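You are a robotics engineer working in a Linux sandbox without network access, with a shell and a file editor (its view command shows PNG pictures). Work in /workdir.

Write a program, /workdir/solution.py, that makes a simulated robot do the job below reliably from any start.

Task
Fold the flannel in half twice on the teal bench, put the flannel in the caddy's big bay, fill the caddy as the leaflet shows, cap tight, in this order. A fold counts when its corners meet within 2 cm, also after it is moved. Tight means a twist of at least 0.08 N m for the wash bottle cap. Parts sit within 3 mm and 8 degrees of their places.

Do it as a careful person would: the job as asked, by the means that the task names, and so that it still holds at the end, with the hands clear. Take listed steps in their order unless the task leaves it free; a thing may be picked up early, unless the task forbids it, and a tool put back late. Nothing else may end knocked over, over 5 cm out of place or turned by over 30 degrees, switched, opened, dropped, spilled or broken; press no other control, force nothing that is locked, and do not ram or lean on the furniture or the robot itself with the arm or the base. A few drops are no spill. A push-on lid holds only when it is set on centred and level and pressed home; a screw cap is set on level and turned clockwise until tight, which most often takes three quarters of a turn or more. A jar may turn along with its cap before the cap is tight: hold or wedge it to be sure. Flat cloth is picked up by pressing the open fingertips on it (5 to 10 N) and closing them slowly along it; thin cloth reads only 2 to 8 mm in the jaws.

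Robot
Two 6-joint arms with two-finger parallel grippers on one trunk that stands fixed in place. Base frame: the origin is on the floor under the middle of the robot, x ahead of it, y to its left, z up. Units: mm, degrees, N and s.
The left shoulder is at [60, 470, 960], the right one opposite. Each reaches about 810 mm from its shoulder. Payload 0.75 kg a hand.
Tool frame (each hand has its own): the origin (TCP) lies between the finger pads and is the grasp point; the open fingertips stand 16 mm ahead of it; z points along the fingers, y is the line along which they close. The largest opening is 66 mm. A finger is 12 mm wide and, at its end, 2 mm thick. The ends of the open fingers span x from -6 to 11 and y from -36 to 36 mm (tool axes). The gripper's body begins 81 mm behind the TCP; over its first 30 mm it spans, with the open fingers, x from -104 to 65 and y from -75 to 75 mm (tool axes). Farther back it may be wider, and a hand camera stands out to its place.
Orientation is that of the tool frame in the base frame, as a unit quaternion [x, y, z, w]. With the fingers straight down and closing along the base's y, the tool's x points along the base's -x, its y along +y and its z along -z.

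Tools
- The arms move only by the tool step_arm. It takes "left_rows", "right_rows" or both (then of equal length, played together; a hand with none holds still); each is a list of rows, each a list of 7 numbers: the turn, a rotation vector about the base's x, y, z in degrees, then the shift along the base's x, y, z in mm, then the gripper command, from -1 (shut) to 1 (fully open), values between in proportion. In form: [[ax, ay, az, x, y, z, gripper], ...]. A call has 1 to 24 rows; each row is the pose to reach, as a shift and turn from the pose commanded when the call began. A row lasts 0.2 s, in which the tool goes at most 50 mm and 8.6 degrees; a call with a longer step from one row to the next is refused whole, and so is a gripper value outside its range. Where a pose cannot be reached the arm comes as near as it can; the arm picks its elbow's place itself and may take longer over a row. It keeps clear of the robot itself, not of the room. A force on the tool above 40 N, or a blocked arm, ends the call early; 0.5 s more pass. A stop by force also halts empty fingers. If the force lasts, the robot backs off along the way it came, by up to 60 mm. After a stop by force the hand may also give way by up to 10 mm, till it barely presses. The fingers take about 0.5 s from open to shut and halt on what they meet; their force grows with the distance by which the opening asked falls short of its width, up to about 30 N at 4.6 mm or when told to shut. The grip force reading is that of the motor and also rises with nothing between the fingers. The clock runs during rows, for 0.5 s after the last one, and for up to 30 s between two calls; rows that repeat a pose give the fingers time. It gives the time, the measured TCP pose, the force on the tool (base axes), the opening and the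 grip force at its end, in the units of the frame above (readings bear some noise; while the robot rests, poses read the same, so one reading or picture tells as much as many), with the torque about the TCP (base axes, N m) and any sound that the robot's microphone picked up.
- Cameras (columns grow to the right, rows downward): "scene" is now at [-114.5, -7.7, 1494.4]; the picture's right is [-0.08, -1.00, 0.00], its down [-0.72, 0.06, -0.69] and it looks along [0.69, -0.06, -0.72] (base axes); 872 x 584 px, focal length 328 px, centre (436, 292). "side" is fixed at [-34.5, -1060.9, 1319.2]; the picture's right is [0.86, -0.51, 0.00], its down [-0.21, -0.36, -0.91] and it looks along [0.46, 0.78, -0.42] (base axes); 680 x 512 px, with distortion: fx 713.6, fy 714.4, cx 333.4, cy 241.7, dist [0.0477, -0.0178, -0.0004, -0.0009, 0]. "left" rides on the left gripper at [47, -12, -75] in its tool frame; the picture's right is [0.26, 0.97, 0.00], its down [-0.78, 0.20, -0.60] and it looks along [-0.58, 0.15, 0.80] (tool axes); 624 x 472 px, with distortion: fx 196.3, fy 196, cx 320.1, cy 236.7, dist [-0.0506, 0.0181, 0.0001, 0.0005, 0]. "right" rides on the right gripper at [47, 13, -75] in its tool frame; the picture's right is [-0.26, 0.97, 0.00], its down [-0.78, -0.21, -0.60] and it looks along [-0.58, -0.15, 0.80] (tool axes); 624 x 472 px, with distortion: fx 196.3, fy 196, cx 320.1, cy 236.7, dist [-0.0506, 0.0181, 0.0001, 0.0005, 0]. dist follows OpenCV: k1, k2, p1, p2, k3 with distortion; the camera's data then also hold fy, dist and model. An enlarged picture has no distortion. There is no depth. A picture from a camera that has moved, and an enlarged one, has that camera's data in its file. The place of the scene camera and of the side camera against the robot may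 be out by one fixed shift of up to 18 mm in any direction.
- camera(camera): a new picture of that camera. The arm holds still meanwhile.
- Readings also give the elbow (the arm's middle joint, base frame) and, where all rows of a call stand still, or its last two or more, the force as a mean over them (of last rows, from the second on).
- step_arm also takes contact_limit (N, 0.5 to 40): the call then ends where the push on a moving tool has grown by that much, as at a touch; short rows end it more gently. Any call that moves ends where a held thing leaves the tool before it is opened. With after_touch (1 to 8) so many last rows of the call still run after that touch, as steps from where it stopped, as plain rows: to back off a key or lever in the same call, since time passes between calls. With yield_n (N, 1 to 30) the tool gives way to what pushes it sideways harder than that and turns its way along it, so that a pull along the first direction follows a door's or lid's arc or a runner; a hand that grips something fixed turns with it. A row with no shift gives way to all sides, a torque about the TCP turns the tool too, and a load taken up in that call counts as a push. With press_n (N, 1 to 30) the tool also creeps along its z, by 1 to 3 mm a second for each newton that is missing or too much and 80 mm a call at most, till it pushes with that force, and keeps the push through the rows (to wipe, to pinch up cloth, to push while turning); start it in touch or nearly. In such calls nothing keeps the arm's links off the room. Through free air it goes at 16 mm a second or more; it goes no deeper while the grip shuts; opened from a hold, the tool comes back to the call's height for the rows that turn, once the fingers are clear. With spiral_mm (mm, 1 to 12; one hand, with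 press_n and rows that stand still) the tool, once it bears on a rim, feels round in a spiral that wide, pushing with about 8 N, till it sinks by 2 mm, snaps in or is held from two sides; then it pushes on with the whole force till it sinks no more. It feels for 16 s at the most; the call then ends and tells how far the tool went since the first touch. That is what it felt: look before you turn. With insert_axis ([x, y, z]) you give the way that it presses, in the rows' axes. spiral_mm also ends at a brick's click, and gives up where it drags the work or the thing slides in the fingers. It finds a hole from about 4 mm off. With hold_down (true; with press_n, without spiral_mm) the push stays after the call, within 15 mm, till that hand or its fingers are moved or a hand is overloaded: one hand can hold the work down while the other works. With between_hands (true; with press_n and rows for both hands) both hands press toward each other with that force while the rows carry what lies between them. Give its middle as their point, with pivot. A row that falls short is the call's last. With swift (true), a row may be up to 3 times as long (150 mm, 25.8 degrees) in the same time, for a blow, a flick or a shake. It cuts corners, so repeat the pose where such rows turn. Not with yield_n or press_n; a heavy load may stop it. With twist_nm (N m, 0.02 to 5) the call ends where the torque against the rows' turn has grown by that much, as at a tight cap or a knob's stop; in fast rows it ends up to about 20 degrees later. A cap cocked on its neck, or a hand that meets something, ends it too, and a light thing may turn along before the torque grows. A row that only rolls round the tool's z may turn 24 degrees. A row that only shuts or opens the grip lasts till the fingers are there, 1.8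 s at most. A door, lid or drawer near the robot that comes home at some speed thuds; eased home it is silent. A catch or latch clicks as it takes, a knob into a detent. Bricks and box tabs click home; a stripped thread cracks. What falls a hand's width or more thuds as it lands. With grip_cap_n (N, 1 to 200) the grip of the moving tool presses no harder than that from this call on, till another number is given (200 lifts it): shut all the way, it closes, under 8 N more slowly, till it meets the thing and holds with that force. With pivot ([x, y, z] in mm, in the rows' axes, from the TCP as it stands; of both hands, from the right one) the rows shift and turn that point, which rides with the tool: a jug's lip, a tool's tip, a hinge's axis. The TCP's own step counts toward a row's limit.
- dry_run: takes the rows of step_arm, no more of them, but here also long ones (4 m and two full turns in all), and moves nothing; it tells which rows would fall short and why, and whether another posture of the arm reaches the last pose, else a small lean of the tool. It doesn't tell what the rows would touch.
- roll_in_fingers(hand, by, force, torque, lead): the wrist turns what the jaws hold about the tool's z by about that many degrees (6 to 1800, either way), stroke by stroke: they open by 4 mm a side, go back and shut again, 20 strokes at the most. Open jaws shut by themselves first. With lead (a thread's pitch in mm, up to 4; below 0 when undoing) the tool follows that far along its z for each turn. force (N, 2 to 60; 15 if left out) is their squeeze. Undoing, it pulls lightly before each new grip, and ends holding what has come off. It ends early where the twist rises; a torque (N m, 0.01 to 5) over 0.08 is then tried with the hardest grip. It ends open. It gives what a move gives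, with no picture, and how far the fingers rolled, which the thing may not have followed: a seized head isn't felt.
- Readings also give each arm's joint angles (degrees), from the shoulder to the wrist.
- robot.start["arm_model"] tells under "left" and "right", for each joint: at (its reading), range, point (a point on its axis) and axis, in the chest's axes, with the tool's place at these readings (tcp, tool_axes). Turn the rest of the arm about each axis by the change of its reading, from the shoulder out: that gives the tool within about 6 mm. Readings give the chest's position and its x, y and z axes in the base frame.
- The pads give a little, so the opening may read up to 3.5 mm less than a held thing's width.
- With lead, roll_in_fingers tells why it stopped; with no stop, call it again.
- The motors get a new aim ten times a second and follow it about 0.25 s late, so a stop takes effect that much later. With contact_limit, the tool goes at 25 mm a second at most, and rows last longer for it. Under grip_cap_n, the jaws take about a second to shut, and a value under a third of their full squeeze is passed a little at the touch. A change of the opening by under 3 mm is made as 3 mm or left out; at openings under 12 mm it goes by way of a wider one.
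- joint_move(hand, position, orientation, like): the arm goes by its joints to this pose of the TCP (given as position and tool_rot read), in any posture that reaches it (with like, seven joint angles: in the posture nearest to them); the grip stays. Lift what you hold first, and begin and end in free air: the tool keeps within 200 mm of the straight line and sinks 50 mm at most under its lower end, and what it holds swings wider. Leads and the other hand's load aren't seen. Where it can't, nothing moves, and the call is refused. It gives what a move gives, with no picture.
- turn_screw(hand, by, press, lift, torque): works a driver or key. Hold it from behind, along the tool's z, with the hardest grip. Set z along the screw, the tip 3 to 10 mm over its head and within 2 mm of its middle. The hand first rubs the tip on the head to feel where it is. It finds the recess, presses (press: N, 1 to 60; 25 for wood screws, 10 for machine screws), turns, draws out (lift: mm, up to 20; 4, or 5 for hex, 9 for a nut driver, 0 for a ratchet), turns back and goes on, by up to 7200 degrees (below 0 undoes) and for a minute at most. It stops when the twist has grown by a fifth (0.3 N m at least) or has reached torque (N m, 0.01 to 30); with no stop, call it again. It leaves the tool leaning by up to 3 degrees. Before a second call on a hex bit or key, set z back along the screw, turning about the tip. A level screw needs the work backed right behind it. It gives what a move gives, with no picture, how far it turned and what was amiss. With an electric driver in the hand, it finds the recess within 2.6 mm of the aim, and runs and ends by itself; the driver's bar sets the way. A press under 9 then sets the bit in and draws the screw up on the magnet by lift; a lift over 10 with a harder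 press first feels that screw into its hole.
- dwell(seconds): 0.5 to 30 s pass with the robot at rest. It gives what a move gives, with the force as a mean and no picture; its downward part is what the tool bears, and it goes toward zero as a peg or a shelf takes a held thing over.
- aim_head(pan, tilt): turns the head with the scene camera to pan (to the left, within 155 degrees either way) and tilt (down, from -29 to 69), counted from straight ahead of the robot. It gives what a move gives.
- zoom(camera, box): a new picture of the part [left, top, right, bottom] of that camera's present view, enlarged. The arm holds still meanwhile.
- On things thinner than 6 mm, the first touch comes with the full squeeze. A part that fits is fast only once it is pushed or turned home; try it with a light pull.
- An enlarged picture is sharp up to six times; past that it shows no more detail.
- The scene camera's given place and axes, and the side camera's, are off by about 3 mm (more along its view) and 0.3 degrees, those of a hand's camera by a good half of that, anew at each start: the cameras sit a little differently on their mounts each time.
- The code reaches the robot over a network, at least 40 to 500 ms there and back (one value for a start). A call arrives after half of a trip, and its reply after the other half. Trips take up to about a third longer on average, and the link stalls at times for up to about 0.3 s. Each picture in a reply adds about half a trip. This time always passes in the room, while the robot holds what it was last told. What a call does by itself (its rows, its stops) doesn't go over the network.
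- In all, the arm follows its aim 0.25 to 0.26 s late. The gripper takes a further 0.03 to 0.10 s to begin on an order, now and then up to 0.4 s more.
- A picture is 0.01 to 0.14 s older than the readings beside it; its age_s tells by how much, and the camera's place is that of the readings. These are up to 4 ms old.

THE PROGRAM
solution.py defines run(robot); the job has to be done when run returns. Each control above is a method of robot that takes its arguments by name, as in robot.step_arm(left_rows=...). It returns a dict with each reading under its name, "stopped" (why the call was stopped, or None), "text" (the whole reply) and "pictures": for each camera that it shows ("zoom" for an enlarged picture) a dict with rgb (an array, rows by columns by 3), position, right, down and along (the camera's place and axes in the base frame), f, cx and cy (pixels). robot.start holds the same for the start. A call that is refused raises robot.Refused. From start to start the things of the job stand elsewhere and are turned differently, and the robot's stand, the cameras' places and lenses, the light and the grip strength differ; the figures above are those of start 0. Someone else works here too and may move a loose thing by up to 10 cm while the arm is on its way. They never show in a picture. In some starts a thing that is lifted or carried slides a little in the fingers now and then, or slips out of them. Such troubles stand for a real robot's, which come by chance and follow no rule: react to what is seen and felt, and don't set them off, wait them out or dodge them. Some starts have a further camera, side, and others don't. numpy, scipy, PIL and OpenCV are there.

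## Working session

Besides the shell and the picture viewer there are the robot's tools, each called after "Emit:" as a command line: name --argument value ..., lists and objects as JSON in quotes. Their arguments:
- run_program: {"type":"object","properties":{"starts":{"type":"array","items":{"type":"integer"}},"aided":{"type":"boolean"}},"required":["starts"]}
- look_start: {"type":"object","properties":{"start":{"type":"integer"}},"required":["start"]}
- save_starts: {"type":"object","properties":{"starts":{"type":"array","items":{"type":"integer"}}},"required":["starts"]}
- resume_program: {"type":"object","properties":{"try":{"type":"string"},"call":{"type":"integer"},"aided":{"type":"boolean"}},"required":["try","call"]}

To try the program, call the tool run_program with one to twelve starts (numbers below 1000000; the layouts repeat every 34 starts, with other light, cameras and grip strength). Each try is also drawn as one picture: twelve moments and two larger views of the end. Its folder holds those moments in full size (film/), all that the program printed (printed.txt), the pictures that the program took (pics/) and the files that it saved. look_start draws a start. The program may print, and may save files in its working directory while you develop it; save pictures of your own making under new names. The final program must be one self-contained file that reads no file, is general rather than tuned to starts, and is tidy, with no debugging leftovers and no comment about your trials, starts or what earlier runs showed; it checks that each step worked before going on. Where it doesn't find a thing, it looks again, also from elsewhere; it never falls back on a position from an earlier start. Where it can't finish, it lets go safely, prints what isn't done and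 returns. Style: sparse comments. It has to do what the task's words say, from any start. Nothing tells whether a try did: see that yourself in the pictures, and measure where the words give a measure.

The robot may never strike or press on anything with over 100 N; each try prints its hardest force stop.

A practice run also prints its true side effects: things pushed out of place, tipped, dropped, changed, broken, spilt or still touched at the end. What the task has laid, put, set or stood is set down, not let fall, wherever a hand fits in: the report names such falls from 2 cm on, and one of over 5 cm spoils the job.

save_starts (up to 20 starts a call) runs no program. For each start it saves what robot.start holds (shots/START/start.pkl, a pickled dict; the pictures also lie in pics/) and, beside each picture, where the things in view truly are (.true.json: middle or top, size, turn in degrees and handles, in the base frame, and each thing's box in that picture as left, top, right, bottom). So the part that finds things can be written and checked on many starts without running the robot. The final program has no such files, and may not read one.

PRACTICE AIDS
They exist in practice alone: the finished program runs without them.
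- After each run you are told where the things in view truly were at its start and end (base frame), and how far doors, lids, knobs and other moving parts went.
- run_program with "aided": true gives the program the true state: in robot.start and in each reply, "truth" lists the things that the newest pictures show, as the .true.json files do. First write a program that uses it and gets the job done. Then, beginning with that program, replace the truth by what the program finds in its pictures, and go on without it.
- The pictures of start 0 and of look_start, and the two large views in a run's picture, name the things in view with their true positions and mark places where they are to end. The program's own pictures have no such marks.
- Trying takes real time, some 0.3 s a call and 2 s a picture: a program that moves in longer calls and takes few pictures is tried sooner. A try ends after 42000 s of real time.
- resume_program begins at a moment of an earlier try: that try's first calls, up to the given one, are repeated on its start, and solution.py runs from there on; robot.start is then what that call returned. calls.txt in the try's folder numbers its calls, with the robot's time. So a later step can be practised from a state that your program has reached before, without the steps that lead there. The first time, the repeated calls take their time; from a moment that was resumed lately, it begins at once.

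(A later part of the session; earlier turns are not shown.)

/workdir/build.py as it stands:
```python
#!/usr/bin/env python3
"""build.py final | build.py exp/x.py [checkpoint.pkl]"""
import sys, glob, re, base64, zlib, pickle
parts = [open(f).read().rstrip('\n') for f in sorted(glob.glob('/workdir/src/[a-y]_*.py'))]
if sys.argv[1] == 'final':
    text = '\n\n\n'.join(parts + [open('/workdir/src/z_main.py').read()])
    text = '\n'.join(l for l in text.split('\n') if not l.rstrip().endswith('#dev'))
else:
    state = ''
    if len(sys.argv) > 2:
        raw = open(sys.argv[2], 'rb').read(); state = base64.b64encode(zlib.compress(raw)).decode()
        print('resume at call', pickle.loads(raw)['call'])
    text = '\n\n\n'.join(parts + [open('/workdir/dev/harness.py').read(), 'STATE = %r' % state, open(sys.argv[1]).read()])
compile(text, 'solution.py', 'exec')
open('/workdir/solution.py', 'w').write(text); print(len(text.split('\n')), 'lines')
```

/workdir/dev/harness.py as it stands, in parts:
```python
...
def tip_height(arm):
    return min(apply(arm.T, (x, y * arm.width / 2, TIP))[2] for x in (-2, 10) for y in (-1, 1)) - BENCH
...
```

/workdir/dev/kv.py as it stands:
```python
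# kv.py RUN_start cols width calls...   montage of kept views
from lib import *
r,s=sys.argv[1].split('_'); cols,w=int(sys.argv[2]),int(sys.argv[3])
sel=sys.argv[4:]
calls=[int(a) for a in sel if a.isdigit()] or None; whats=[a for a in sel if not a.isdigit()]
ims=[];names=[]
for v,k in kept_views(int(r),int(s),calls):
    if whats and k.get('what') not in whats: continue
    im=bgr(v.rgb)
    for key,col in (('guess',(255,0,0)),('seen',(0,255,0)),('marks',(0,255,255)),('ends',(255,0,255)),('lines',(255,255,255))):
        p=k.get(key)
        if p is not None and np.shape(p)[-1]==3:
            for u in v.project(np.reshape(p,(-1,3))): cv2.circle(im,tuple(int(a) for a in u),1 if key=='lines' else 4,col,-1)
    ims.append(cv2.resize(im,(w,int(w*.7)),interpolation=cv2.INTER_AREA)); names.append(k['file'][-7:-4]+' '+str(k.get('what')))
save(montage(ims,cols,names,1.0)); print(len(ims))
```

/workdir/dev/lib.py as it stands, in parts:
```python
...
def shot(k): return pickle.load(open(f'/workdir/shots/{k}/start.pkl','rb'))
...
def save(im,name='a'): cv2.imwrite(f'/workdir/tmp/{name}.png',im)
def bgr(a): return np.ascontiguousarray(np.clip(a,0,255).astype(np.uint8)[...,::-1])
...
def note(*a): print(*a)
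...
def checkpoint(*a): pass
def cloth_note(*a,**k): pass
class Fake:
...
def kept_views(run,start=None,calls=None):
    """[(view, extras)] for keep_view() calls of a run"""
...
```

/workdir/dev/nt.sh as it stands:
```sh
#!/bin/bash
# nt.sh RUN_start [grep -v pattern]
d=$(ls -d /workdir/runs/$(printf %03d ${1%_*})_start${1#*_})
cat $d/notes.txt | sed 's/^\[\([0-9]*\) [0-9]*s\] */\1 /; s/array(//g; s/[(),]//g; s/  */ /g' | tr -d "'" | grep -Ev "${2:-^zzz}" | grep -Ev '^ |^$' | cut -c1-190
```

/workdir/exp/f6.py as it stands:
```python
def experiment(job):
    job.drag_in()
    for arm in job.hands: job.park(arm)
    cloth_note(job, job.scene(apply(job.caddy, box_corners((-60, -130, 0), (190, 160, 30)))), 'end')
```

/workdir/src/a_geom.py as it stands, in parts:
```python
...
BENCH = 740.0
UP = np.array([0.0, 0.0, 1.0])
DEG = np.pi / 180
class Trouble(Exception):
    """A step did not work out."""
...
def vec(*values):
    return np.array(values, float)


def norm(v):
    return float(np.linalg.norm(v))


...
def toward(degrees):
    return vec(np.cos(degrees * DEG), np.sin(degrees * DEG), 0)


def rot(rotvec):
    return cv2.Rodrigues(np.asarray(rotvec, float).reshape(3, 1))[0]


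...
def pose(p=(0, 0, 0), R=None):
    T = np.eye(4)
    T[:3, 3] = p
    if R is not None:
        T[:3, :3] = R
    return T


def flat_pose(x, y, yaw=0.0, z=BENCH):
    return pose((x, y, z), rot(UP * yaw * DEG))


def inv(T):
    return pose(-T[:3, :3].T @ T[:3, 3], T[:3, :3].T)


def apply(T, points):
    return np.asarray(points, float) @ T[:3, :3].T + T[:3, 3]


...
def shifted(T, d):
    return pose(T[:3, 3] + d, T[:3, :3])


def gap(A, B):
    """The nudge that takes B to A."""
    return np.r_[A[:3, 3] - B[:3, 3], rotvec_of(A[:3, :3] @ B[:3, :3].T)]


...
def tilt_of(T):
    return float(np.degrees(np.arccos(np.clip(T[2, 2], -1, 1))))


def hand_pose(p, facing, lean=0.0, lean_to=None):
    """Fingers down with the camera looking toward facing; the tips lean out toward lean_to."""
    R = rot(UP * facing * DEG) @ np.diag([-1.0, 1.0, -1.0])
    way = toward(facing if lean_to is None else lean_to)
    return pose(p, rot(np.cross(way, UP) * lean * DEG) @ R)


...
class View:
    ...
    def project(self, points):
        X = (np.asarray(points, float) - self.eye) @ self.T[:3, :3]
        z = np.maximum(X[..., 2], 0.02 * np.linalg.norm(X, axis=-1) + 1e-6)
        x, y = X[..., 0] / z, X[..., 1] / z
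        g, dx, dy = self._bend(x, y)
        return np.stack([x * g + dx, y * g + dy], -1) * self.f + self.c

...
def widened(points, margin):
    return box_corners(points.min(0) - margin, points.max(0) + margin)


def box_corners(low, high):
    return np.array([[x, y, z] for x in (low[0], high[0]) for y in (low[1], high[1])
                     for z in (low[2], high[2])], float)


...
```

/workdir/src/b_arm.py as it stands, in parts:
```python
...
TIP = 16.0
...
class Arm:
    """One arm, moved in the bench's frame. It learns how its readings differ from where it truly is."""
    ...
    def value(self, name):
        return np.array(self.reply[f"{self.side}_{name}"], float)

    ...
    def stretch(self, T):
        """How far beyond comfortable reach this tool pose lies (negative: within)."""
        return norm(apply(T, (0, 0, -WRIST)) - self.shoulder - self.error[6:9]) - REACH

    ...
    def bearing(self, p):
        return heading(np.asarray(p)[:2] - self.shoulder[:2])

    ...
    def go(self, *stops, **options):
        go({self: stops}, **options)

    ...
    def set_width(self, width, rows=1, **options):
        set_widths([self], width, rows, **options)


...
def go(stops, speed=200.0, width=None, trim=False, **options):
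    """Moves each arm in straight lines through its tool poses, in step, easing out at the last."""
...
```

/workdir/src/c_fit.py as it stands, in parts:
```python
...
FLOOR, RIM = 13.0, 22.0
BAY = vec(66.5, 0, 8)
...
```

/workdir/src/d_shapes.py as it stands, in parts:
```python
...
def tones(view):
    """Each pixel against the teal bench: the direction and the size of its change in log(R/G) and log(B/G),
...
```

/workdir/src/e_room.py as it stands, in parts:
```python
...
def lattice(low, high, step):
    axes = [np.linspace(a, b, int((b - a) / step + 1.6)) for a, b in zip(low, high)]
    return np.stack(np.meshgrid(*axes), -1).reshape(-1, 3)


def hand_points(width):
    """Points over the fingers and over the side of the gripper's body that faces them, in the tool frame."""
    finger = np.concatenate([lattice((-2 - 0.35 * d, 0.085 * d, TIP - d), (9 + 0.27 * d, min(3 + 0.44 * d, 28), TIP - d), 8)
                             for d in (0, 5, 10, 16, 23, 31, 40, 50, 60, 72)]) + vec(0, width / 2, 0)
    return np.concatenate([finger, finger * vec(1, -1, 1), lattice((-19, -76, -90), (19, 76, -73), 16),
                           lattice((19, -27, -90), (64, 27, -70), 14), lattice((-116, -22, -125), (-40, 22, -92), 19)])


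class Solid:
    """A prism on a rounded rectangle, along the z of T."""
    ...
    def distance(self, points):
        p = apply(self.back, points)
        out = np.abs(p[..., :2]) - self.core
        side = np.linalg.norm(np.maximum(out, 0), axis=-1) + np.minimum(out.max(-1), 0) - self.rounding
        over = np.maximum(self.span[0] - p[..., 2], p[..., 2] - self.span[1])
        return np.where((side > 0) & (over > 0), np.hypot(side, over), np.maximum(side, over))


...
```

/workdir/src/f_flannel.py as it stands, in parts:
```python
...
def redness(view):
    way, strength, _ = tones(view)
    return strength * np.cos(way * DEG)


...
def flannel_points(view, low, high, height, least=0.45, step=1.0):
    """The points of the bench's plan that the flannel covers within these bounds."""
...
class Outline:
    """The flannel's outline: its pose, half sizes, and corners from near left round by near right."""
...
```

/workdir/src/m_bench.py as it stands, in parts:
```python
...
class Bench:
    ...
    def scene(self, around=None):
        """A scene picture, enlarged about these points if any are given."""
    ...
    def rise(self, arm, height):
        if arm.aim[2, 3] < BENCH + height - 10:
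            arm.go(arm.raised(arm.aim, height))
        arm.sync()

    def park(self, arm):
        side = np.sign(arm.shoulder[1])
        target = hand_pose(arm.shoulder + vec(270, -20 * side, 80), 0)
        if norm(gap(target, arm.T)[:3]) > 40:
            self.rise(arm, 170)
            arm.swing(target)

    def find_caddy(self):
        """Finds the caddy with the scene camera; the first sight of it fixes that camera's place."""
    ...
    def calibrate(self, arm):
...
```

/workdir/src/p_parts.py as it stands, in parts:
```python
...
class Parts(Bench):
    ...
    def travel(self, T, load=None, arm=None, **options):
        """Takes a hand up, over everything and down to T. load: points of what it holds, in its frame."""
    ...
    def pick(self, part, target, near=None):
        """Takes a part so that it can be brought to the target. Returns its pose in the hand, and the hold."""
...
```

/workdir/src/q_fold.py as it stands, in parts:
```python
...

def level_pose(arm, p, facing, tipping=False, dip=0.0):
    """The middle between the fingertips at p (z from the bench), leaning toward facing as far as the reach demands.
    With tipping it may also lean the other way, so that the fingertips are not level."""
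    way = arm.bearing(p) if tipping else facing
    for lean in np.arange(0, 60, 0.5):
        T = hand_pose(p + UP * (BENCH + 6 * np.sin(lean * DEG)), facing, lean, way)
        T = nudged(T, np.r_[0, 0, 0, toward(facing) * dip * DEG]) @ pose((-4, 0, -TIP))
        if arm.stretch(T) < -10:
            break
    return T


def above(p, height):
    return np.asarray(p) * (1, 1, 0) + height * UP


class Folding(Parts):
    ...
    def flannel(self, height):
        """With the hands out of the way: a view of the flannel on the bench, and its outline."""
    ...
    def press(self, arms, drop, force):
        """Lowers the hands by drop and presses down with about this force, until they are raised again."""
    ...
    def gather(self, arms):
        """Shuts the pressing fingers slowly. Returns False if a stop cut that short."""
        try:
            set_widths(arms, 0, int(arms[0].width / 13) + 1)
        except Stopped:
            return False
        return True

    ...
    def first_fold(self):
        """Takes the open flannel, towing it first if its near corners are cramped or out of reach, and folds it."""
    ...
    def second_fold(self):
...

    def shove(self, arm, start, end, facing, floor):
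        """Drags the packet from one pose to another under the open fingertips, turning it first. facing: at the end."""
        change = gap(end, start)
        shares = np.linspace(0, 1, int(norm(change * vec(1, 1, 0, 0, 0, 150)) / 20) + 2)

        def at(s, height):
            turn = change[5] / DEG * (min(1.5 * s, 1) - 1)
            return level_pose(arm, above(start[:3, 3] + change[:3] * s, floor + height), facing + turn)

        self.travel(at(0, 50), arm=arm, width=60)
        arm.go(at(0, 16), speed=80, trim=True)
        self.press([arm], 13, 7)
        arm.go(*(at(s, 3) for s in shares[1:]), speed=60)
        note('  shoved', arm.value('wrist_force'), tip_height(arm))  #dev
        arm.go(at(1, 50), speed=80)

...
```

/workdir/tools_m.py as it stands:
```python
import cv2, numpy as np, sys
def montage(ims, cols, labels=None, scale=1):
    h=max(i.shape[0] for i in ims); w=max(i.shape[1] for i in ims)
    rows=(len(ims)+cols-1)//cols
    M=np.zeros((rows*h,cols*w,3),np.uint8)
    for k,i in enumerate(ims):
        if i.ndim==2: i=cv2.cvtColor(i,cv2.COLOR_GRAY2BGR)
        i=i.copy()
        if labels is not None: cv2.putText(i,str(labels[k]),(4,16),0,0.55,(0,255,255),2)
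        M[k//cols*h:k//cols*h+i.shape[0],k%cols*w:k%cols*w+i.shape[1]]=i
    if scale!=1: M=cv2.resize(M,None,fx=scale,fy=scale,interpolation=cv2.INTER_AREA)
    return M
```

View /workdir/tmp/a.png

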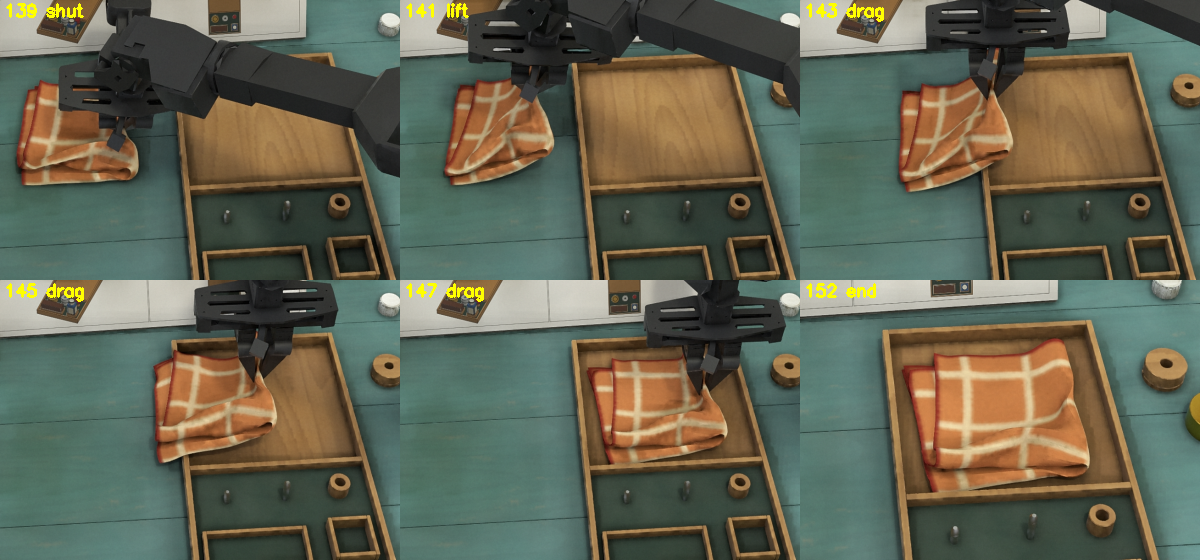

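```bash
cd /workdir
python3 - <<'E'
s=open('/workdir/src/q_fold.py').read()
i=s.index("def level_pose"); j=s.index("def above(")
s=s[:i]+'''def level_pose(arm, p, facing, lean=0.0):
    """The middle between the fingertips at p (z from the bench), leaning toward facing, and more if the reach demands."""
    for lean in np.arange(lean, 60, 0.5):
        T = hand_pose(p + UP * (BENCH + 6 * np.sin(lean * DEG)), facing, lean) @ pose((-4, 0, -TIP))
        if arm.stretch(T) < -10:
            break
    return T


'''+s[j:]
i=s.index("    def shove(self")
s=s[:i]+'''    def shove(self, arm, start, end, floor, aside=0.0):
        """Drags the packet under the open fingertips from one pose of their place to another, turning it first."""
        change, facing = gap(end, start), arm.bearing(end[:3, 3]) + aside
        shares = np.linspace(0, 1, int(norm(change * vec(1, 1, 0, 0, 0, 150)) / 20) + 2)

        def at(s, height):
            turn = change[5] / DEG * (min(1.5 * s, 1) - 1)
            return level_pose(arm, above(start[:3, 3] + change[:3] * s, floor + height), facing + turn)

        self.travel(at(0, 50), arm=arm, width=60)
        arm.go(at(0, 16), speed=80, trim=True)
        self.press([arm], 13, 7)
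        arm.go(*(at(s, 3) for s in shares[1:]), speed=60)
        note('  shoved', arm.value('wrist_force'), tip_height(arm))  #dev
        arm.go(at(1, 50), speed=80)

    def lay_in_bay(self):
        bay = above(apply(self.caddy, BAY), 0)
        view, outline = self.flannel(8)
        self.shove(self.left, outline.T, flat_pose(bay[0] - 4, bay[1] + 211, 90), 0)
        checkpoint(self, 'beside')  #dev
        self.drag_in()

    def drag_in(self):
        bay, left, right = above(apply(self.caddy, BAY), 0), self.left, self.right
        def show(what):  #dev
            cloth_note(self, self.scene(box_corners(bay + (-130, -130, BENCH), bay + (130, 300, BENCH))), what); note('   hands', [(apply(a.T, (4, 0, TIP)) - BENCH * UP, a.width) for a in self.hands])  #dev
        view, outline = self.flannel(8)
        ahead, inward = toward(outline.yaw), toward(outline.yaw + 90)
        pin, edge = outline.corners[3] - 38 * ahead - 36 * inward, outline.corners[1:3].mean(0) + 9 * inward
        way = vec(0, bay[1] + 140 - pin[1], 0)
        facings = {left: left.bearing(pin + way) - 8, right: right.bearing(edge) + 8}

        def at(arm, p, height):
            return level_pose(arm, above(p, height), facings[arm], 35)

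        self.travel(at(left, pin, 50), arm=left, width=36)
        self.travel(at(right, edge, 50), arm=right, width=46)
        go({left: [at(left, pin, 16)], right: [at(right, edge, 15)]}, speed=60, trim=True)
        self.press(self.hands, 13, 7)
        self.gather([right])
        note('shut', right.width, right.value('grasp_force'))
        show('shut')
        checkpoint(self, 'shut')  #dev
        right.go(at(right, edge + 8 * inward, 30), at(right, edge + 24 * inward, 55), speed=50)
        show('lift')
        for share, slack, height in ((0.6, 24, 55), (1, 2, 24)):
            go({left: [at(left, pin + share * way, 3)], right: [at(right, edge + share * way + slack * inward, height)]}, speed=50)
            show('drag')
        right.set_width(46, 3)
        right.go(shifted(right.aim, 50 * UP), speed=60)
        left.go(shifted(left.aim, 50 * UP), speed=60)
        checkpoint(self, 'over')  #dev
        self.park(left)
        show('up')
        spot = edge + way + 30 * inward
        self.shove(right, flat_pose(*spot[:2]), flat_pose(bay[0], bay[1] - 38), 8, 25)
        checkpoint(self, 'laid')  #dev
'''
open('/workdir/src/q_fold.py','w').write(s)
E
cat > dev/hh.py <<'E'
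from lib import *
from scipy.spatial import cKDTree
f=Fake(); f.start=shot(14)
L,R=Arm(f,'left'),Arm(f,'right')
body=np.r_[hand_points(40),lattice((-116,-22,-138),(-62,22,-94),11),lattice((-30,-35,-200),(30,35,-100),15),lattice((-19,-76,-100),(19,76,-73),12)]
for c in ((385,-70),(435,-20),(435,-70),(435,-120),(435,-170),(485,-70),(485,-120),(485,-170),(535,-170)):
    bay=vec(c[0]+66,c[1],0); pin=bay+vec(34,251,0); edge=bay+vec(-4,144,0); way=vec(0,-111,0)
    fl,fr=L.bearing(pin+way)-8,R.bearing(edge)+8
    out=[]
    for s,sl,h in ((0,0,3),(0,24,55),(1,2,24)):
        A=level_pose(L,above(pin+s*way,3),fl,35); B=level_pose(R,above(edge+s*way+vec(0,sl,0),h),fr,35)
        d=cKDTree(apply(A,body)).query(apply(B,body))[0].min()
        lf=Solid(flat_pose(c[0]+200,0)@pose(R=rot((0,27*DEG,0)))@pose((90,0,0)),90,900,0,310)
        out.append('d%3.0f L%2.0f/%3.0f R%2.0f/%3.0f low %2.0f leaf %2.0f'%(d,180-tilt_of(A),L.stretch(A),180-tilt_of(B),R.stretch(B),apply(A,body[body[:,2]<-60])[:,2].min()-BENCH,lf.distance(apply(A,body)).min()))
    print(c,' | '.join(out))
E
cd dev && python3 hh.py; cd .. && ./build.py exp/f6.py runs/050_start14/ck_beside.pkl
```

```text
(385, -70) d 42 L35/-195 R35/-47 low 42 leaf 80 | d 34 L35/-195 R35/-29 low 42 leaf 80 | d 44 L35/-131 R35/-130 low 42 leaf 80
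(435, -20) d 80 L35/-177 R48/-11 low 42 leaf 81 | d 46 L35/-177 R54/-11 low 42 leaf 81 | d 46 L35/-125 R35/-60 low 42 leaf 81
(435, -70) d 44 L35/-154 R35/-17 low 42 leaf 80 | d 43 L35/-154 R38/-10 low 42 leaf 80 | d 45 L35/-94 R35/-96 low 42 leaf 80
(435, -120) d 42 L35/-127 R35/-55 low 42 leaf 80 | d 35 L35/-127 R35/-38 low 42 leaf 80 | d 44 L35/-61 R35/-130 low 42 leaf 80
(435, -170) d 40 L35/-97 R35/-92 low 42 leaf 79 | d 33 L35/-97 R35/-76 low 42 leaf 79 | d 43 L35/-26 R35/-161 low 42 leaf 79
(485, -70) d 72 L35/-111 R44/-11 low 42 leaf 81 | d 42 L35/-111 R50/-11 low 42 leaf 81 | d 46 L35/-55 R35/-60 low 42 leaf 81
(485, -120) d 43 L35/-86 R35/-21 low 42 leaf 80 | d 39 L35/-86 R37/-11 low 42 leaf 80 | d 45 L35/-24 R35/-91 low 42 leaf 80
(485, -170) d 42 L35/-58 R35/-56 low 42 leaf 80 | d 32 L35/-58 R35/-41 low 42 leaf 80 | d 47 L42/-11 R35/-121 low 30 leaf 80
(535, -170) d 43 L35/-18 R35/-18 low 42 leaf 80 | d 37 L35/-18 R37/-10 low 42 leaf 80 | d 76 L59/ -9 R35/-79 low  0 leaf 83
resume at call 131
2081 lines
```

Emit:
resume_program --try "050_start14" --call 131 --aided true

```text
start 14: the program ran to its end; ended at 353 s after 31 calls; force stops 0; side effects: none; picture: runs/052_start14/film.png
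truly, at the start (base frame, mm): flannel middle [460.0, 183.0, 741.0], its own corners [[253.0, 264.0, 741.0], [375.0, -12.0, 741.0], [655.0, 105.0, 744.0], [534.0, 381.0, 743.0]], 100% lying open; teal bench top [570.0, -20.0, 740.0], turned -90.0 degrees; caddy's big bay top [501.0, -170.0, 748.0], turned -90.0 degrees; velvet record brush middle [311.0, -475.0, 758.0], turned -177.0 degrees; record wash bottle middle [419.0, -541.0, 780.0], turned 42.0 degrees; record weight middle [484.0, -365.0, 758.0], turned -95.0 degrees; spindle adapter middle [546.0, -468.0, 749.0], turned 155.0 degrees; spindle adapter middle [284.0, -338.0, 749.0], turned -162.0 degrees; stylus brush middle [744.0, -343.0, 760.0], turned -31.0 degrees; wash bottle cap middle [661.0, -367.0, 749.0], turned 115.0 degrees; record care caddy middle [435.0, -170.0, 761.0], turned -90.0 degrees; brush stand middle [545.0, -335.0, 749.0], turned -180.0 degrees
truly, at the end (base frame, mm): flannel middle [499.0, -153.0, 753.0], its own corners [[566.0, -74.0, 762.0], [551.0, -75.0, 762.0], [570.0, -98.0, 762.0], [567.0, -74.0, 756.0]], 27% lying open; teal bench top [570.0, -20.0, 740.0], turned -90.0 degrees; caddy's big bay top [502.0, -170.0, 748.0], turned -90.0 degrees; velvet record brush middle [311.0, -475.0, 758.0], turned -177.0 degrees; record wash bottle middle [419.0, -541.0, 780.0], turned 42.0 degrees; record weight middle [484.0, -365.0, 758.0], turned -95.0 degrees; spindle adapter middle [546.0, -468.0, 749.0], turned 155.0 degrees; spindle adapter middle [284.0, -338.0, 749.0], turned -162.0 degrees; stylus brush middle [744.0, -343.0, 760.0], turned -31.0 degrees; wash bottle cap middle [661.0, -367.0, 749.0], turned 115.0 degrees; brush stand middle [545.0, -335.0, 749.0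], turned -180.0 degrees; record care caddy middle [435.0, -170.0, 761.0], turned -90.0 degrees
```

```bash
cd /workdir && dev/nt.sh 52_14 'CHECK|corner'; cd dev; python3 kv.py 52_14 3 400 shut lift drag up end
```

```text
134 outline [[416.0 101.0] [425.0 -26.0] [581.0 -34.0] [567.0 109.0]] [166.14 152.9 ] 2.28
134 TRUE flannel [[568 109 3] [556 114 11] [566 108 13] [568 107 2]] top 31.00 AB 2 DC 12 max 17
138 press [left 3.0 push 7.0 f 5.1 [-7.4 4.4] right 0.9 push 7.0 f 4.1 [-5.9 -4. ]]
139 press [left 3.1 push 8.9 f 5.7 [-2.1 1.4] right 1.0 push 9.9 f 3.9 [-7.1 -5.2]]
140 press [right 0.7 push 13.0 f 5.9 [-5. -4.6]]
141 shut 3.70 28.9
142 TRUE shut [[570 107 3] [557 110 11] [568 103 14] [570 105 1]] top 42.00 AB 3 DC 13 max 17
142 hands [[530.89 72.52 6.58] 35.4 [500.97 -18.14 4.5 ] 3.7]
144 TRUE lift [[570 106 3] [556 110 11] [568 105 12] [570 105 1]] top 87.00 AB 2 DC 13 max 18
144 hands [[530.89 72.52 6.58] 35.4 [494.6 3.94 51.45] 3.1]
146 TRUE drag [[568 46 3] [554 49 11] [565 43 12] [568 44 1]] top 84.00 AB 3 DC 13 max 18
146 hands [[528.41 11.52 6.58] 35.7 [497.48 -54.07 53.42] 3.1]
148 TRUE drag [[568 7 3] [555 10 11] [566 5 13] [568 5 1]] top 66.00 AB 3 DC 12 max 17
148 hands [[528.49 -28.33 7. ] 35.7 [ 497.77 -109.04 31.55] 3.1]
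154 TRUE up [[568 7 4] [554 12 11] [565 4 18] [568 5 2]] top 50.00 AB 3 DC 15 max 18
154 hands [[325.58 449.92 285.19] 35.7 [ 501.28 -117.75 77.91] 46.2]
157 press [right 25.0 push 7.0 f 15.6 [1. 0.7]]
158 shoved [ 8.3 5.6 -0.5] 10.03
162 TRUE end [[560 -73 22] [545 -74 22] [564 -97 22] [561 -73 16]] top 38.00 AB 6 DC 30 max 30
162 END wall 233.07 cpu 1.88
6
```

View /workdir/tmp/a.png

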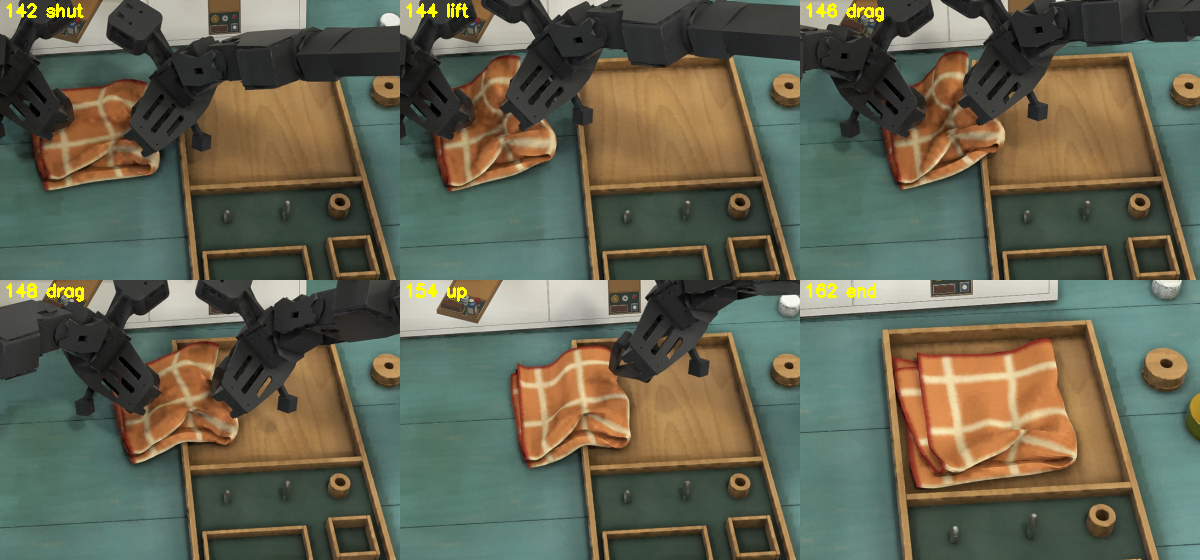

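```bash
cd /workdir
python3 - <<'E'
s=open('/workdir/src/q_fold.py').read()
i=s.index("        pin, edge = outline.corners[3]")
s=s[:i]+'''        pin, edge = outline.corners[3] - 36 * ahead - 26 * inward, outline.corners[1:3].mean(0) + 9 * inward
        way = vec(0, bay[1] + 122 - pin[1], 0)
        facings = {left: left.bearing(pin + way) - 15, right: right.bearing(edge) + 8}

        def at(arm, p, height):
            return level_pose(arm, above(p, height), facings[arm], 35)

        self.travel(at(left, pin, 50), arm=left, width=30)
        self.travel(at(right, edge, 50), arm=right, width=46)
        go({left: [at(left, pin, 16)], right: [at(right, edge, 15)]}, speed=60, trim=True)
        self.press(self.hands, 13, 7)
        self.gather([right])
        note('shut', right.width, right.value('grasp_force'))
        checkpoint(self, 'shut')  #dev
        right.go(at(right, edge + 8 * inward, 30), at(right, edge + 20 * inward, 52), speed=50)
        for share, slack, height in ((0.55, 20, 52), (1, 12, 30)):
            go({left: [at(left, pin + share * way, 3)], right: [at(right, edge + share * way + slack * inward, height)]}, speed=50)
            show('drag')
        right.set_width(46, 3)
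        right.go(shifted(right.aim, vec(0, -40, 50)), speed=60)
        show('up')
        checkpoint(self, 'let')  #dev
        left.go(at(left, pin + way + vec(0, 20, 0), 3), speed=40)
        left.go(shifted(left.aim, 50 * UP), speed=60)
        self.park(left)
        show('up')
        checkpoint(self, 'over')  #dev
        self.shove(right, flat_pose(bay[0] + 12, bay[1] + 62), flat_pose(bay[0] + 12, bay[1] - 45), 8, 35)
        checkpoint(self, 'laid')  #dev
'''
open('/workdir/src/q_fold.py','w').write(s)
E
./build.py exp/f6.py runs/050_start14/ck_beside.pkl
```

```text
resume at call 131
2081 lines
```

Emit:
resume_program --try "050_start14" --call 131 --aided true

```text
start 14: the program ran to its end; ended at 355 s after 31 calls; force stops 0; side effects: none; picture: runs/053_start14/film.png
truly, at the start (base frame, mm): flannel middle [460.0, 183.0, 741.0], its own corners [[253.0, 264.0, 741.0], [375.0, -12.0, 741.0], [655.0, 105.0, 744.0], [534.0, 381.0, 743.0]], 100% lying open; teal bench top [570.0, -20.0, 740.0], turned -90.0 degrees; caddy's big bay top [501.0, -170.0, 748.0], turned -90.0 degrees; velvet record brush middle [311.0, -475.0, 758.0], turned -177.0 degrees; record wash bottle middle [419.0, -541.0, 780.0], turned 42.0 degrees; record weight middle [484.0, -365.0, 758.0], turned -95.0 degrees; spindle adapter middle [546.0, -468.0, 749.0], turned 155.0 degrees; spindle adapter middle [284.0, -338.0, 749.0], turned -162.0 degrees; stylus brush middle [744.0, -343.0, 760.0], turned -31.0 degrees; wash bottle cap middle [661.0, -367.0, 749.0], turned 115.0 degrees; record care caddy middle [435.0, -170.0, 761.0], turned -90.0 degrees; brush stand middle [545.0, -335.0, 749.0], turned -180.0 degrees
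truly, at the end (base frame, mm): flannel middle [506.0, -167.0, 753.0], its own corners [[578.0, -92.0, 752.0], [562.0, -91.0, 759.0], [573.0, -100.0, 764.0], [577.0, -90.0, 750.0]], 27% lying open; teal bench top [570.0, -20.0, 740.0], turned -90.0 degrees; caddy's big bay top [501.0, -174.0, 748.0], turned -91.0 degrees; velvet record brush middle [311.0, -475.0, 758.0], turned -177.0 degrees; record wash bottle middle [419.0, -541.0, 780.0], turned 42.0 degrees; record weight middle [484.0, -365.0, 758.0], turned -95.0 degrees; spindle adapter middle [546.0, -468.0, 749.0], turned 155.0 degrees; spindle adapter middle [284.0, -338.0, 749.0], turned -162.0 degrees; stylus brush middle [744.0, -343.0, 760.0], turned -31.0 degrees; wash bottle cap middle [661.0, -367.0, 749.0], turned 115.0 degrees; brush stand middle [545.0, -335.0, 749.0], turned -180.0 degrees; record care caddy middle [434.0, -174.0, 761.0], turned -91.0 degrees
```

```bash
cd /workdir && dev/nt.sh 53_14 'CHECK|corner'; cd dev; python3 kv.py 53_14 3 400 drag up end
```

```text
134 outline [[416.0 101.0] [425.0 -26.0] [581.0 -34.0] [567.0 109.0]] [166.14 152.9 ] 2.28
134 TRUE flannel [[568 109 3] [556 114 11] [566 108 13] [568 107 2]] top 31.00 AB 2 DC 12 max 17
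138 press [left 3.1 push 7.0 f 5.6 [-8. 4.3] right 1.2 push 7.0 f 4.0 [-5.6 -3.6]]
139 press [left 3.3 push 8.4 f 5.9 [-2.6 1.4] right 1.1 push 10.0 f 3.4 [-6.1 -4.3]]
140 press [right 0.8 push 13.6 f 5.9 [-3.9 -3.9]]
141 shut 3.40 28.5
144 TRUE drag [[570 37 3] [559 43 7] [567 37 9] [569 35 1]] top 81.00 AB 3 DC 10 max 14
144 hands [[530.7 11.86 6.74] 29.6 [499.18 -68.31 53.12] 3.1]
146 TRUE drag [[573 -13 3] [562 -7 9] [570 -13 11] [573 -15 1]] top 70.00 AB 3 DC 10 max 16
146 hands [[533.13 -42.63 7.23] 29.6 [ 499.14 -129.17 36.06] 3.1]
149 TRUE up [[573 -14 3] [563 -7 7] [571 -13 9] [573 -15 1]] top 51.00 AB 2 DC 10 max 14
149 hands [[533.13 -42.63 7.23] 29.6 [ 501.65 -177.44 83.7 ] 45.9]
154 TRUE up [[568 4 3] [555 9 11] [566 5 13] [568 3 1]] top 50.00 AB 2 DC 12 max 17
154 hands [[326.5 450.06 285.31] 29.6 [ 501.65 -177.44 83.7 ] 45.9]
157 press [right 10.3 push 7.0 f 6.2 [4.9 2.1]]
158 shoved [ 7.9 5.2 -1.4] 10.72
162 TRUE end [[573 -87 12] [557 -86 19] [568 -95 24] [572 -85 10]] top 39.00 AB 3 DC 15 max 18
162 END wall 227.70 cpu 1.83
5
```

View /workdir/tmp/a.png

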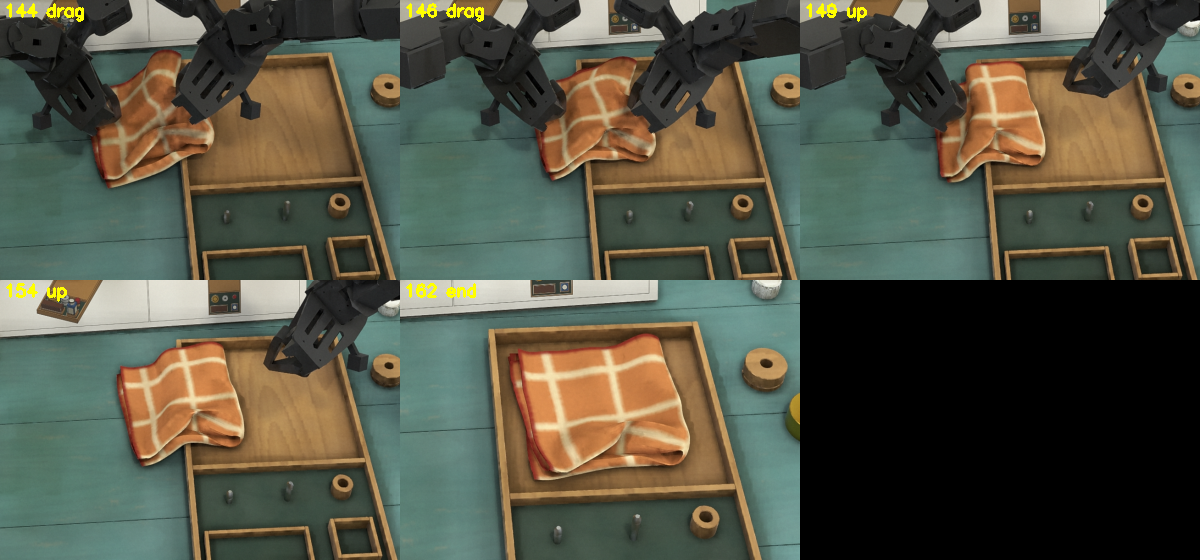

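```bash
cd /workdir
grep -n "def tones" -A14 src/*.py; cd dev; cat > t53.py <<'E'
from lib import *
vs=kept_views(53,14)
for v,k in vs:
    c=[t for t in k['truth'] if t['name']=='record care caddy']
    print(k['file'][-7:],k['what'],c[0]['centre'] if c else None, c[0].get('yaw') if c else None)
v=vs[-1][0]; way,st,li=tones(v); red=redness(v)
ims=[bgr(v.rgb)]+[cv2.applyColorMap(np.clip(a*255,0,255).astype(np.uint8),cv2.COLORMAP_JET) for a in (red/1.5,(way+60)/90)]
save(np.hstack([cv2.resize(i,None,fx=.55,fy=.55) for i in ims]))
print(v.rgb.shape)
for name,p in (('wood',(330,150)),('wood',(600,300)),('rim',(215,300)),('fl',(400,260)),('fl',(500,200)),('fl',(520,330))): print(name,v.rgb[p[1],p[0]],red[p[1],p[0]],way[p[1],p[0]],st[p[1],p[0]])
E
python3 t53.py
```

```text
src/d_shapes.py:63:def tones(view):
src/d_shapes.py-64-    """Each pixel against the teal bench: the direction and the size of its change in log(R/G) and log(B/G),
src/d_shapes.py-65-    and its change in log(G)."""
src/d_shapes.py-66-    if not hasattr(view, "tones"):
src/d_shapes.py-67-        level = np.log(cv2.GaussianBlur(view.rgb.astype(np.float32), (0, 0), 0.7) + 12)
src/d_shapes.py-68-        t = np.dstack([level[..., 0] - level[..., 1], level[..., 2] - level[..., 1], level[..., 1]])
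src/d_shapes.py-69-        some, teal = t[::4, ::4].reshape(-1, 3), vec(-0.22, -0.07, 4.9)
src/d_shapes.py-70-        bench = some[(np.abs(some - teal) < (0.15, 0.12, 0.5)).all(1)]
src/d_shapes.py-71-        t -= (np.median(bench, 0) if len(bench) > len(some) / 12 else teal).astype(np.float32)
src/d_shapes.py-72-        view.tones = np.degrees(np.arctan2(t[..., 1], t[..., 0])), np.hypot(t[..., 0], t[..., 1]), t[..., 2]
src/d_shapes.py-73-    return view.tones
src/d_shapes.py-74-
src/d_shapes.py-75-
src/d_shapes.py-76-def coloured(view, colour):
src/d_shapes.py-77-    like = (~view.hidden).astype(np.float32)
134.pkl flannel [435.0, -170.0, 761.0] -90.0
144.pkl drag [435.0, -170.0, 761.0] -90.0
146.pkl drag [434.0, -174.0, 761.0] -91.0
149.pkl up [434.0, -174.0, 761.0] -91.0
154.pkl up [434.0, -174.0, 761.0] -91.0
162.pkl end [434.0, -174.0, 761.0] -91.0
(584, 872, 3)
wood [153  55  42] 1.1566195 -8.2061825 1.168585
wood [171 104  55] 0.7233791 -33.866413 0.8711852
rim [182 145  89] 0.48615977 -38.38603 0.6202245
fl [211 134  78] 0.6953101 -32.045673 0.82030356
fl [199 125  71] 0.7015648 -32.20373 0.82911754
fl [195 123  68] 0.70114565 -32.933506 0.8353913
```

View /workdir/tmp/a.png

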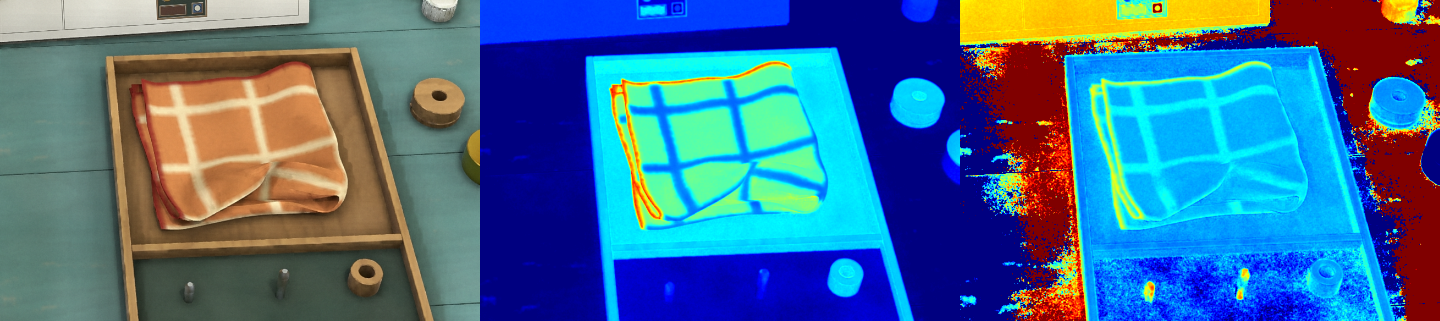

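```bash
cd /workdir && python3 - <<'E'
s=open('/workdir/src/q_fold.py').read()
i=s.index("    def shove(self")
s=s[:i]+'''    # Into the bay

    @property
    def bay(self):
        return self.caddy @ pose(above(BAY, 0))

    def packet(self):
        """With the hands out of the way: the outline of the folded flannel, in the bay or beside it."""
        for arm in self.hands:
            self.park(arm)
        low, high = self.bay[:3, 3] + vec(-300, -115, 0), self.bay[:3, 3] + vec(135, 450, 0)
        view = self.scene(box_corners(low, high))
        wood = np.median(view.pick(redness(view), view.project(apply(self.caddy, lattice((-160, -100, RIM), (160, -100, RIM), 4)))))
        points = flannel_points(view, low, high, 12, np.clip(wood + 0.1, 0.5, 0.66))
        if len(points) < 8000:
            raise Trouble("the flannel was not found")
        outline = Outline(points)
        note('packet', wood, apply(inv(self.bay), outline.corners)[:, :2].round().tolist(), 2 * outline.half[:2], outline.yaw); cloth_note(self, view, 'packet', seen=outline.corners)  #dev
        return outline

    def shove(self, arm, start, end, floor):
        """Drags the packet under the open fingertips from one pose of their place to another, turning it first."""
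        change, facing = gap(end, start), arm.bearing(end[:3, 3])
        shares = np.linspace(0, 1, int(norm(change * vec(1, 1, 0, 0, 0, 150)) / 20) + 2)

        def at(s, height):
            turn = change[5] / DEG * (min(1.5 * s, 1) - 1)
            return level_pose(arm, above(start[:3, 3] + change[:3] * s, floor + height), facing + turn)

        self.travel(at(0, 50), arm=arm, width=60)
        arm.go(at(0, 16), speed=80, trim=True)
        self.press([arm], 13, 6)
        arm.go(*(at(s, 3) for s in shares[1:]), speed=60)
        note('  shoved', arm.value('wrist_force'), tip_height(arm))  #dev
        arm.go(at(1, 50), speed=80)

    def beside_bay(self):
        """Where the packet waits to cross the wall: nearer to the robot if the reach demands it."""
        for x in range(-4, -45, -4):
            if max(norm((apply(self.bay, (x + dx, y, 0)) - arm.shoulder)[:2])
                   for arm, dx, y in ((self.left, 40, 130), (self.right, 0, 140))) < 718:
                break
        return self.bay @ pose((x, 206, 0))

    def cross_wall(self, outline):
        """The left hand presses the corners together and pushes, while the right one lifts the crease over the wall.
        Then the right one presses all layers inside the bay and draws the rest in."""
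        left, right = self.hands
        ahead, inward = toward(outline.yaw), toward(outline.yaw + 90)
        pin, crease = outline.corners[3] - 36 * ahead - 26 * inward, outline.corners[1:3].mean(0) + 9 * inward
        way = self.bay[:3, 1] * (128 - apply(inv(self.bay), pin)[1])
        facings = {left: left.bearing(pin + way) - 10, right: right.bearing(crease) + 5}

        def at(arm, p, height):
            return level_pose(arm, above(p, height), facings[arm], 38 if arm is left else 35)

        self.travel(at(left, pin, 50), arm=left, width=30)
        self.travel(at(right, crease, 50), arm=right, width=46)
        go({left: [at(left, pin, 16)], right: [at(right, crease, 15)]}, speed=60, trim=True)
        self.press(self.hands, 13, 6)
        if not self.gather([right]):
            return
        right.go(at(right, crease + 8 * inward, 30), at(right, crease + 20 * inward, 52), speed=50)
        note('  crease', right.width)  #dev
        if right.width < 1.2:
            return
        go({left: [at(left, pin + way * s, 3) for s in (0.55, 1)],
            right: [at(right, crease + way * s + slack * inward, height) for s, slack, height in ((0.55, 20, 52), (1, 12, 30))]}, speed=50)
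        right.set_width(46, 3)
        start = apply(self.bay, (apply(inv(self.bay), crease)[0] + 12, 70, 0))
        end = apply(self.bay, (12, -33, 0))
        right.go(shifted(right.aim, 22 * UP), speed=60)
        go({left: [at(left, pin + way + 14 * inward, 3)], right: [level_pose(right, above(start, 45), 78, 28)]}, speed=50)
        right.go(level_pose(right, above(start, 25), 78, 28), speed=50, trim=True)
        self.press([right], 14, 5)
        cloth_note(self, self.scene(widened(outline.corners, 90)), 'pressed')  #dev
        left.go(shifted(left.aim, 50 * UP), speed=60)
        right.go(*(level_pose(right, above(start + (end - start) * s, 11), 78, 28 * (1 - s)) for s in (0.25, 0.5, 0.75, 1)), speed=50)
        right.go(shifted(right.aim, 45 * UP), speed=60)

    def stow(self):
        """Turns the packet's crease toward the caddy, and brings the packet over the wall into the bay."""
        beside = self.beside_bay()
        self.shove(self.left, self.packet().T, beside @ flat_pose(0, 0, 90, 0), 0)
        checkpoint(self, 'beside')  #dev
        for _ in range(8):
            outline = self.packet()
            local, miss = apply(inv(self.bay), outline.points), gap(outline.T, beside)
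            if (np.abs(local[:, :2]) < (92, 95)).mean(0).min() > 0.995:
                return
            try:
                if np.percentile(local[:, 1], 20) < 45:
                    spot = pose((0, min(45 - apply(inv(self.bay), outline.T[:3, 3])[1], 0), 0))
                    self.shove(self.right, outline.T @ spot, self.bay @ spot, BAY[2])
                elif np.abs(miss / vec(15, 10, 1, 1, 1, 8 * DEG)).max() < 1:
                    self.cross_wall(outline)
                else:
                    self.shove(self.left, outline.T, beside, 0)
            except Stopped as stop:
                note('STOPPED', stop)  #dev
            self.let_be()
        raise Trouble("the flannel could not be brought into the bay")

    def let_be(self):
        """Opens the hands that pinch the flannel, close over it, and raises them."""
        for arm in self.hands:
            if arm.width < 20 and arm.aim[2, 3] < BENCH + 130:
                arm.go(shifted(arm.aim, UP * min(BENCH + 42 - arm.aim[2, 3], 0)), speed=50)
                arm.set_width(46, 2)
            self.rise(arm, 80)
'''
open('/workdir/src/q_fold.py','w').write(s)
E
cat > exp/f7.py <<'E'
def experiment(job):
    if job.caddy is None:
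        job.find_caddy()
        for arm in job.hands: job.calibrate(arm); job.park(arm)
        checkpoint(job, 'cal')
    job.first_fold(); job.turn(); job.second_fold(); job.stow()
    checkpoint(job, 'stowed')
E
./build.py exp/f7.py
```

```text
2136 lines
```

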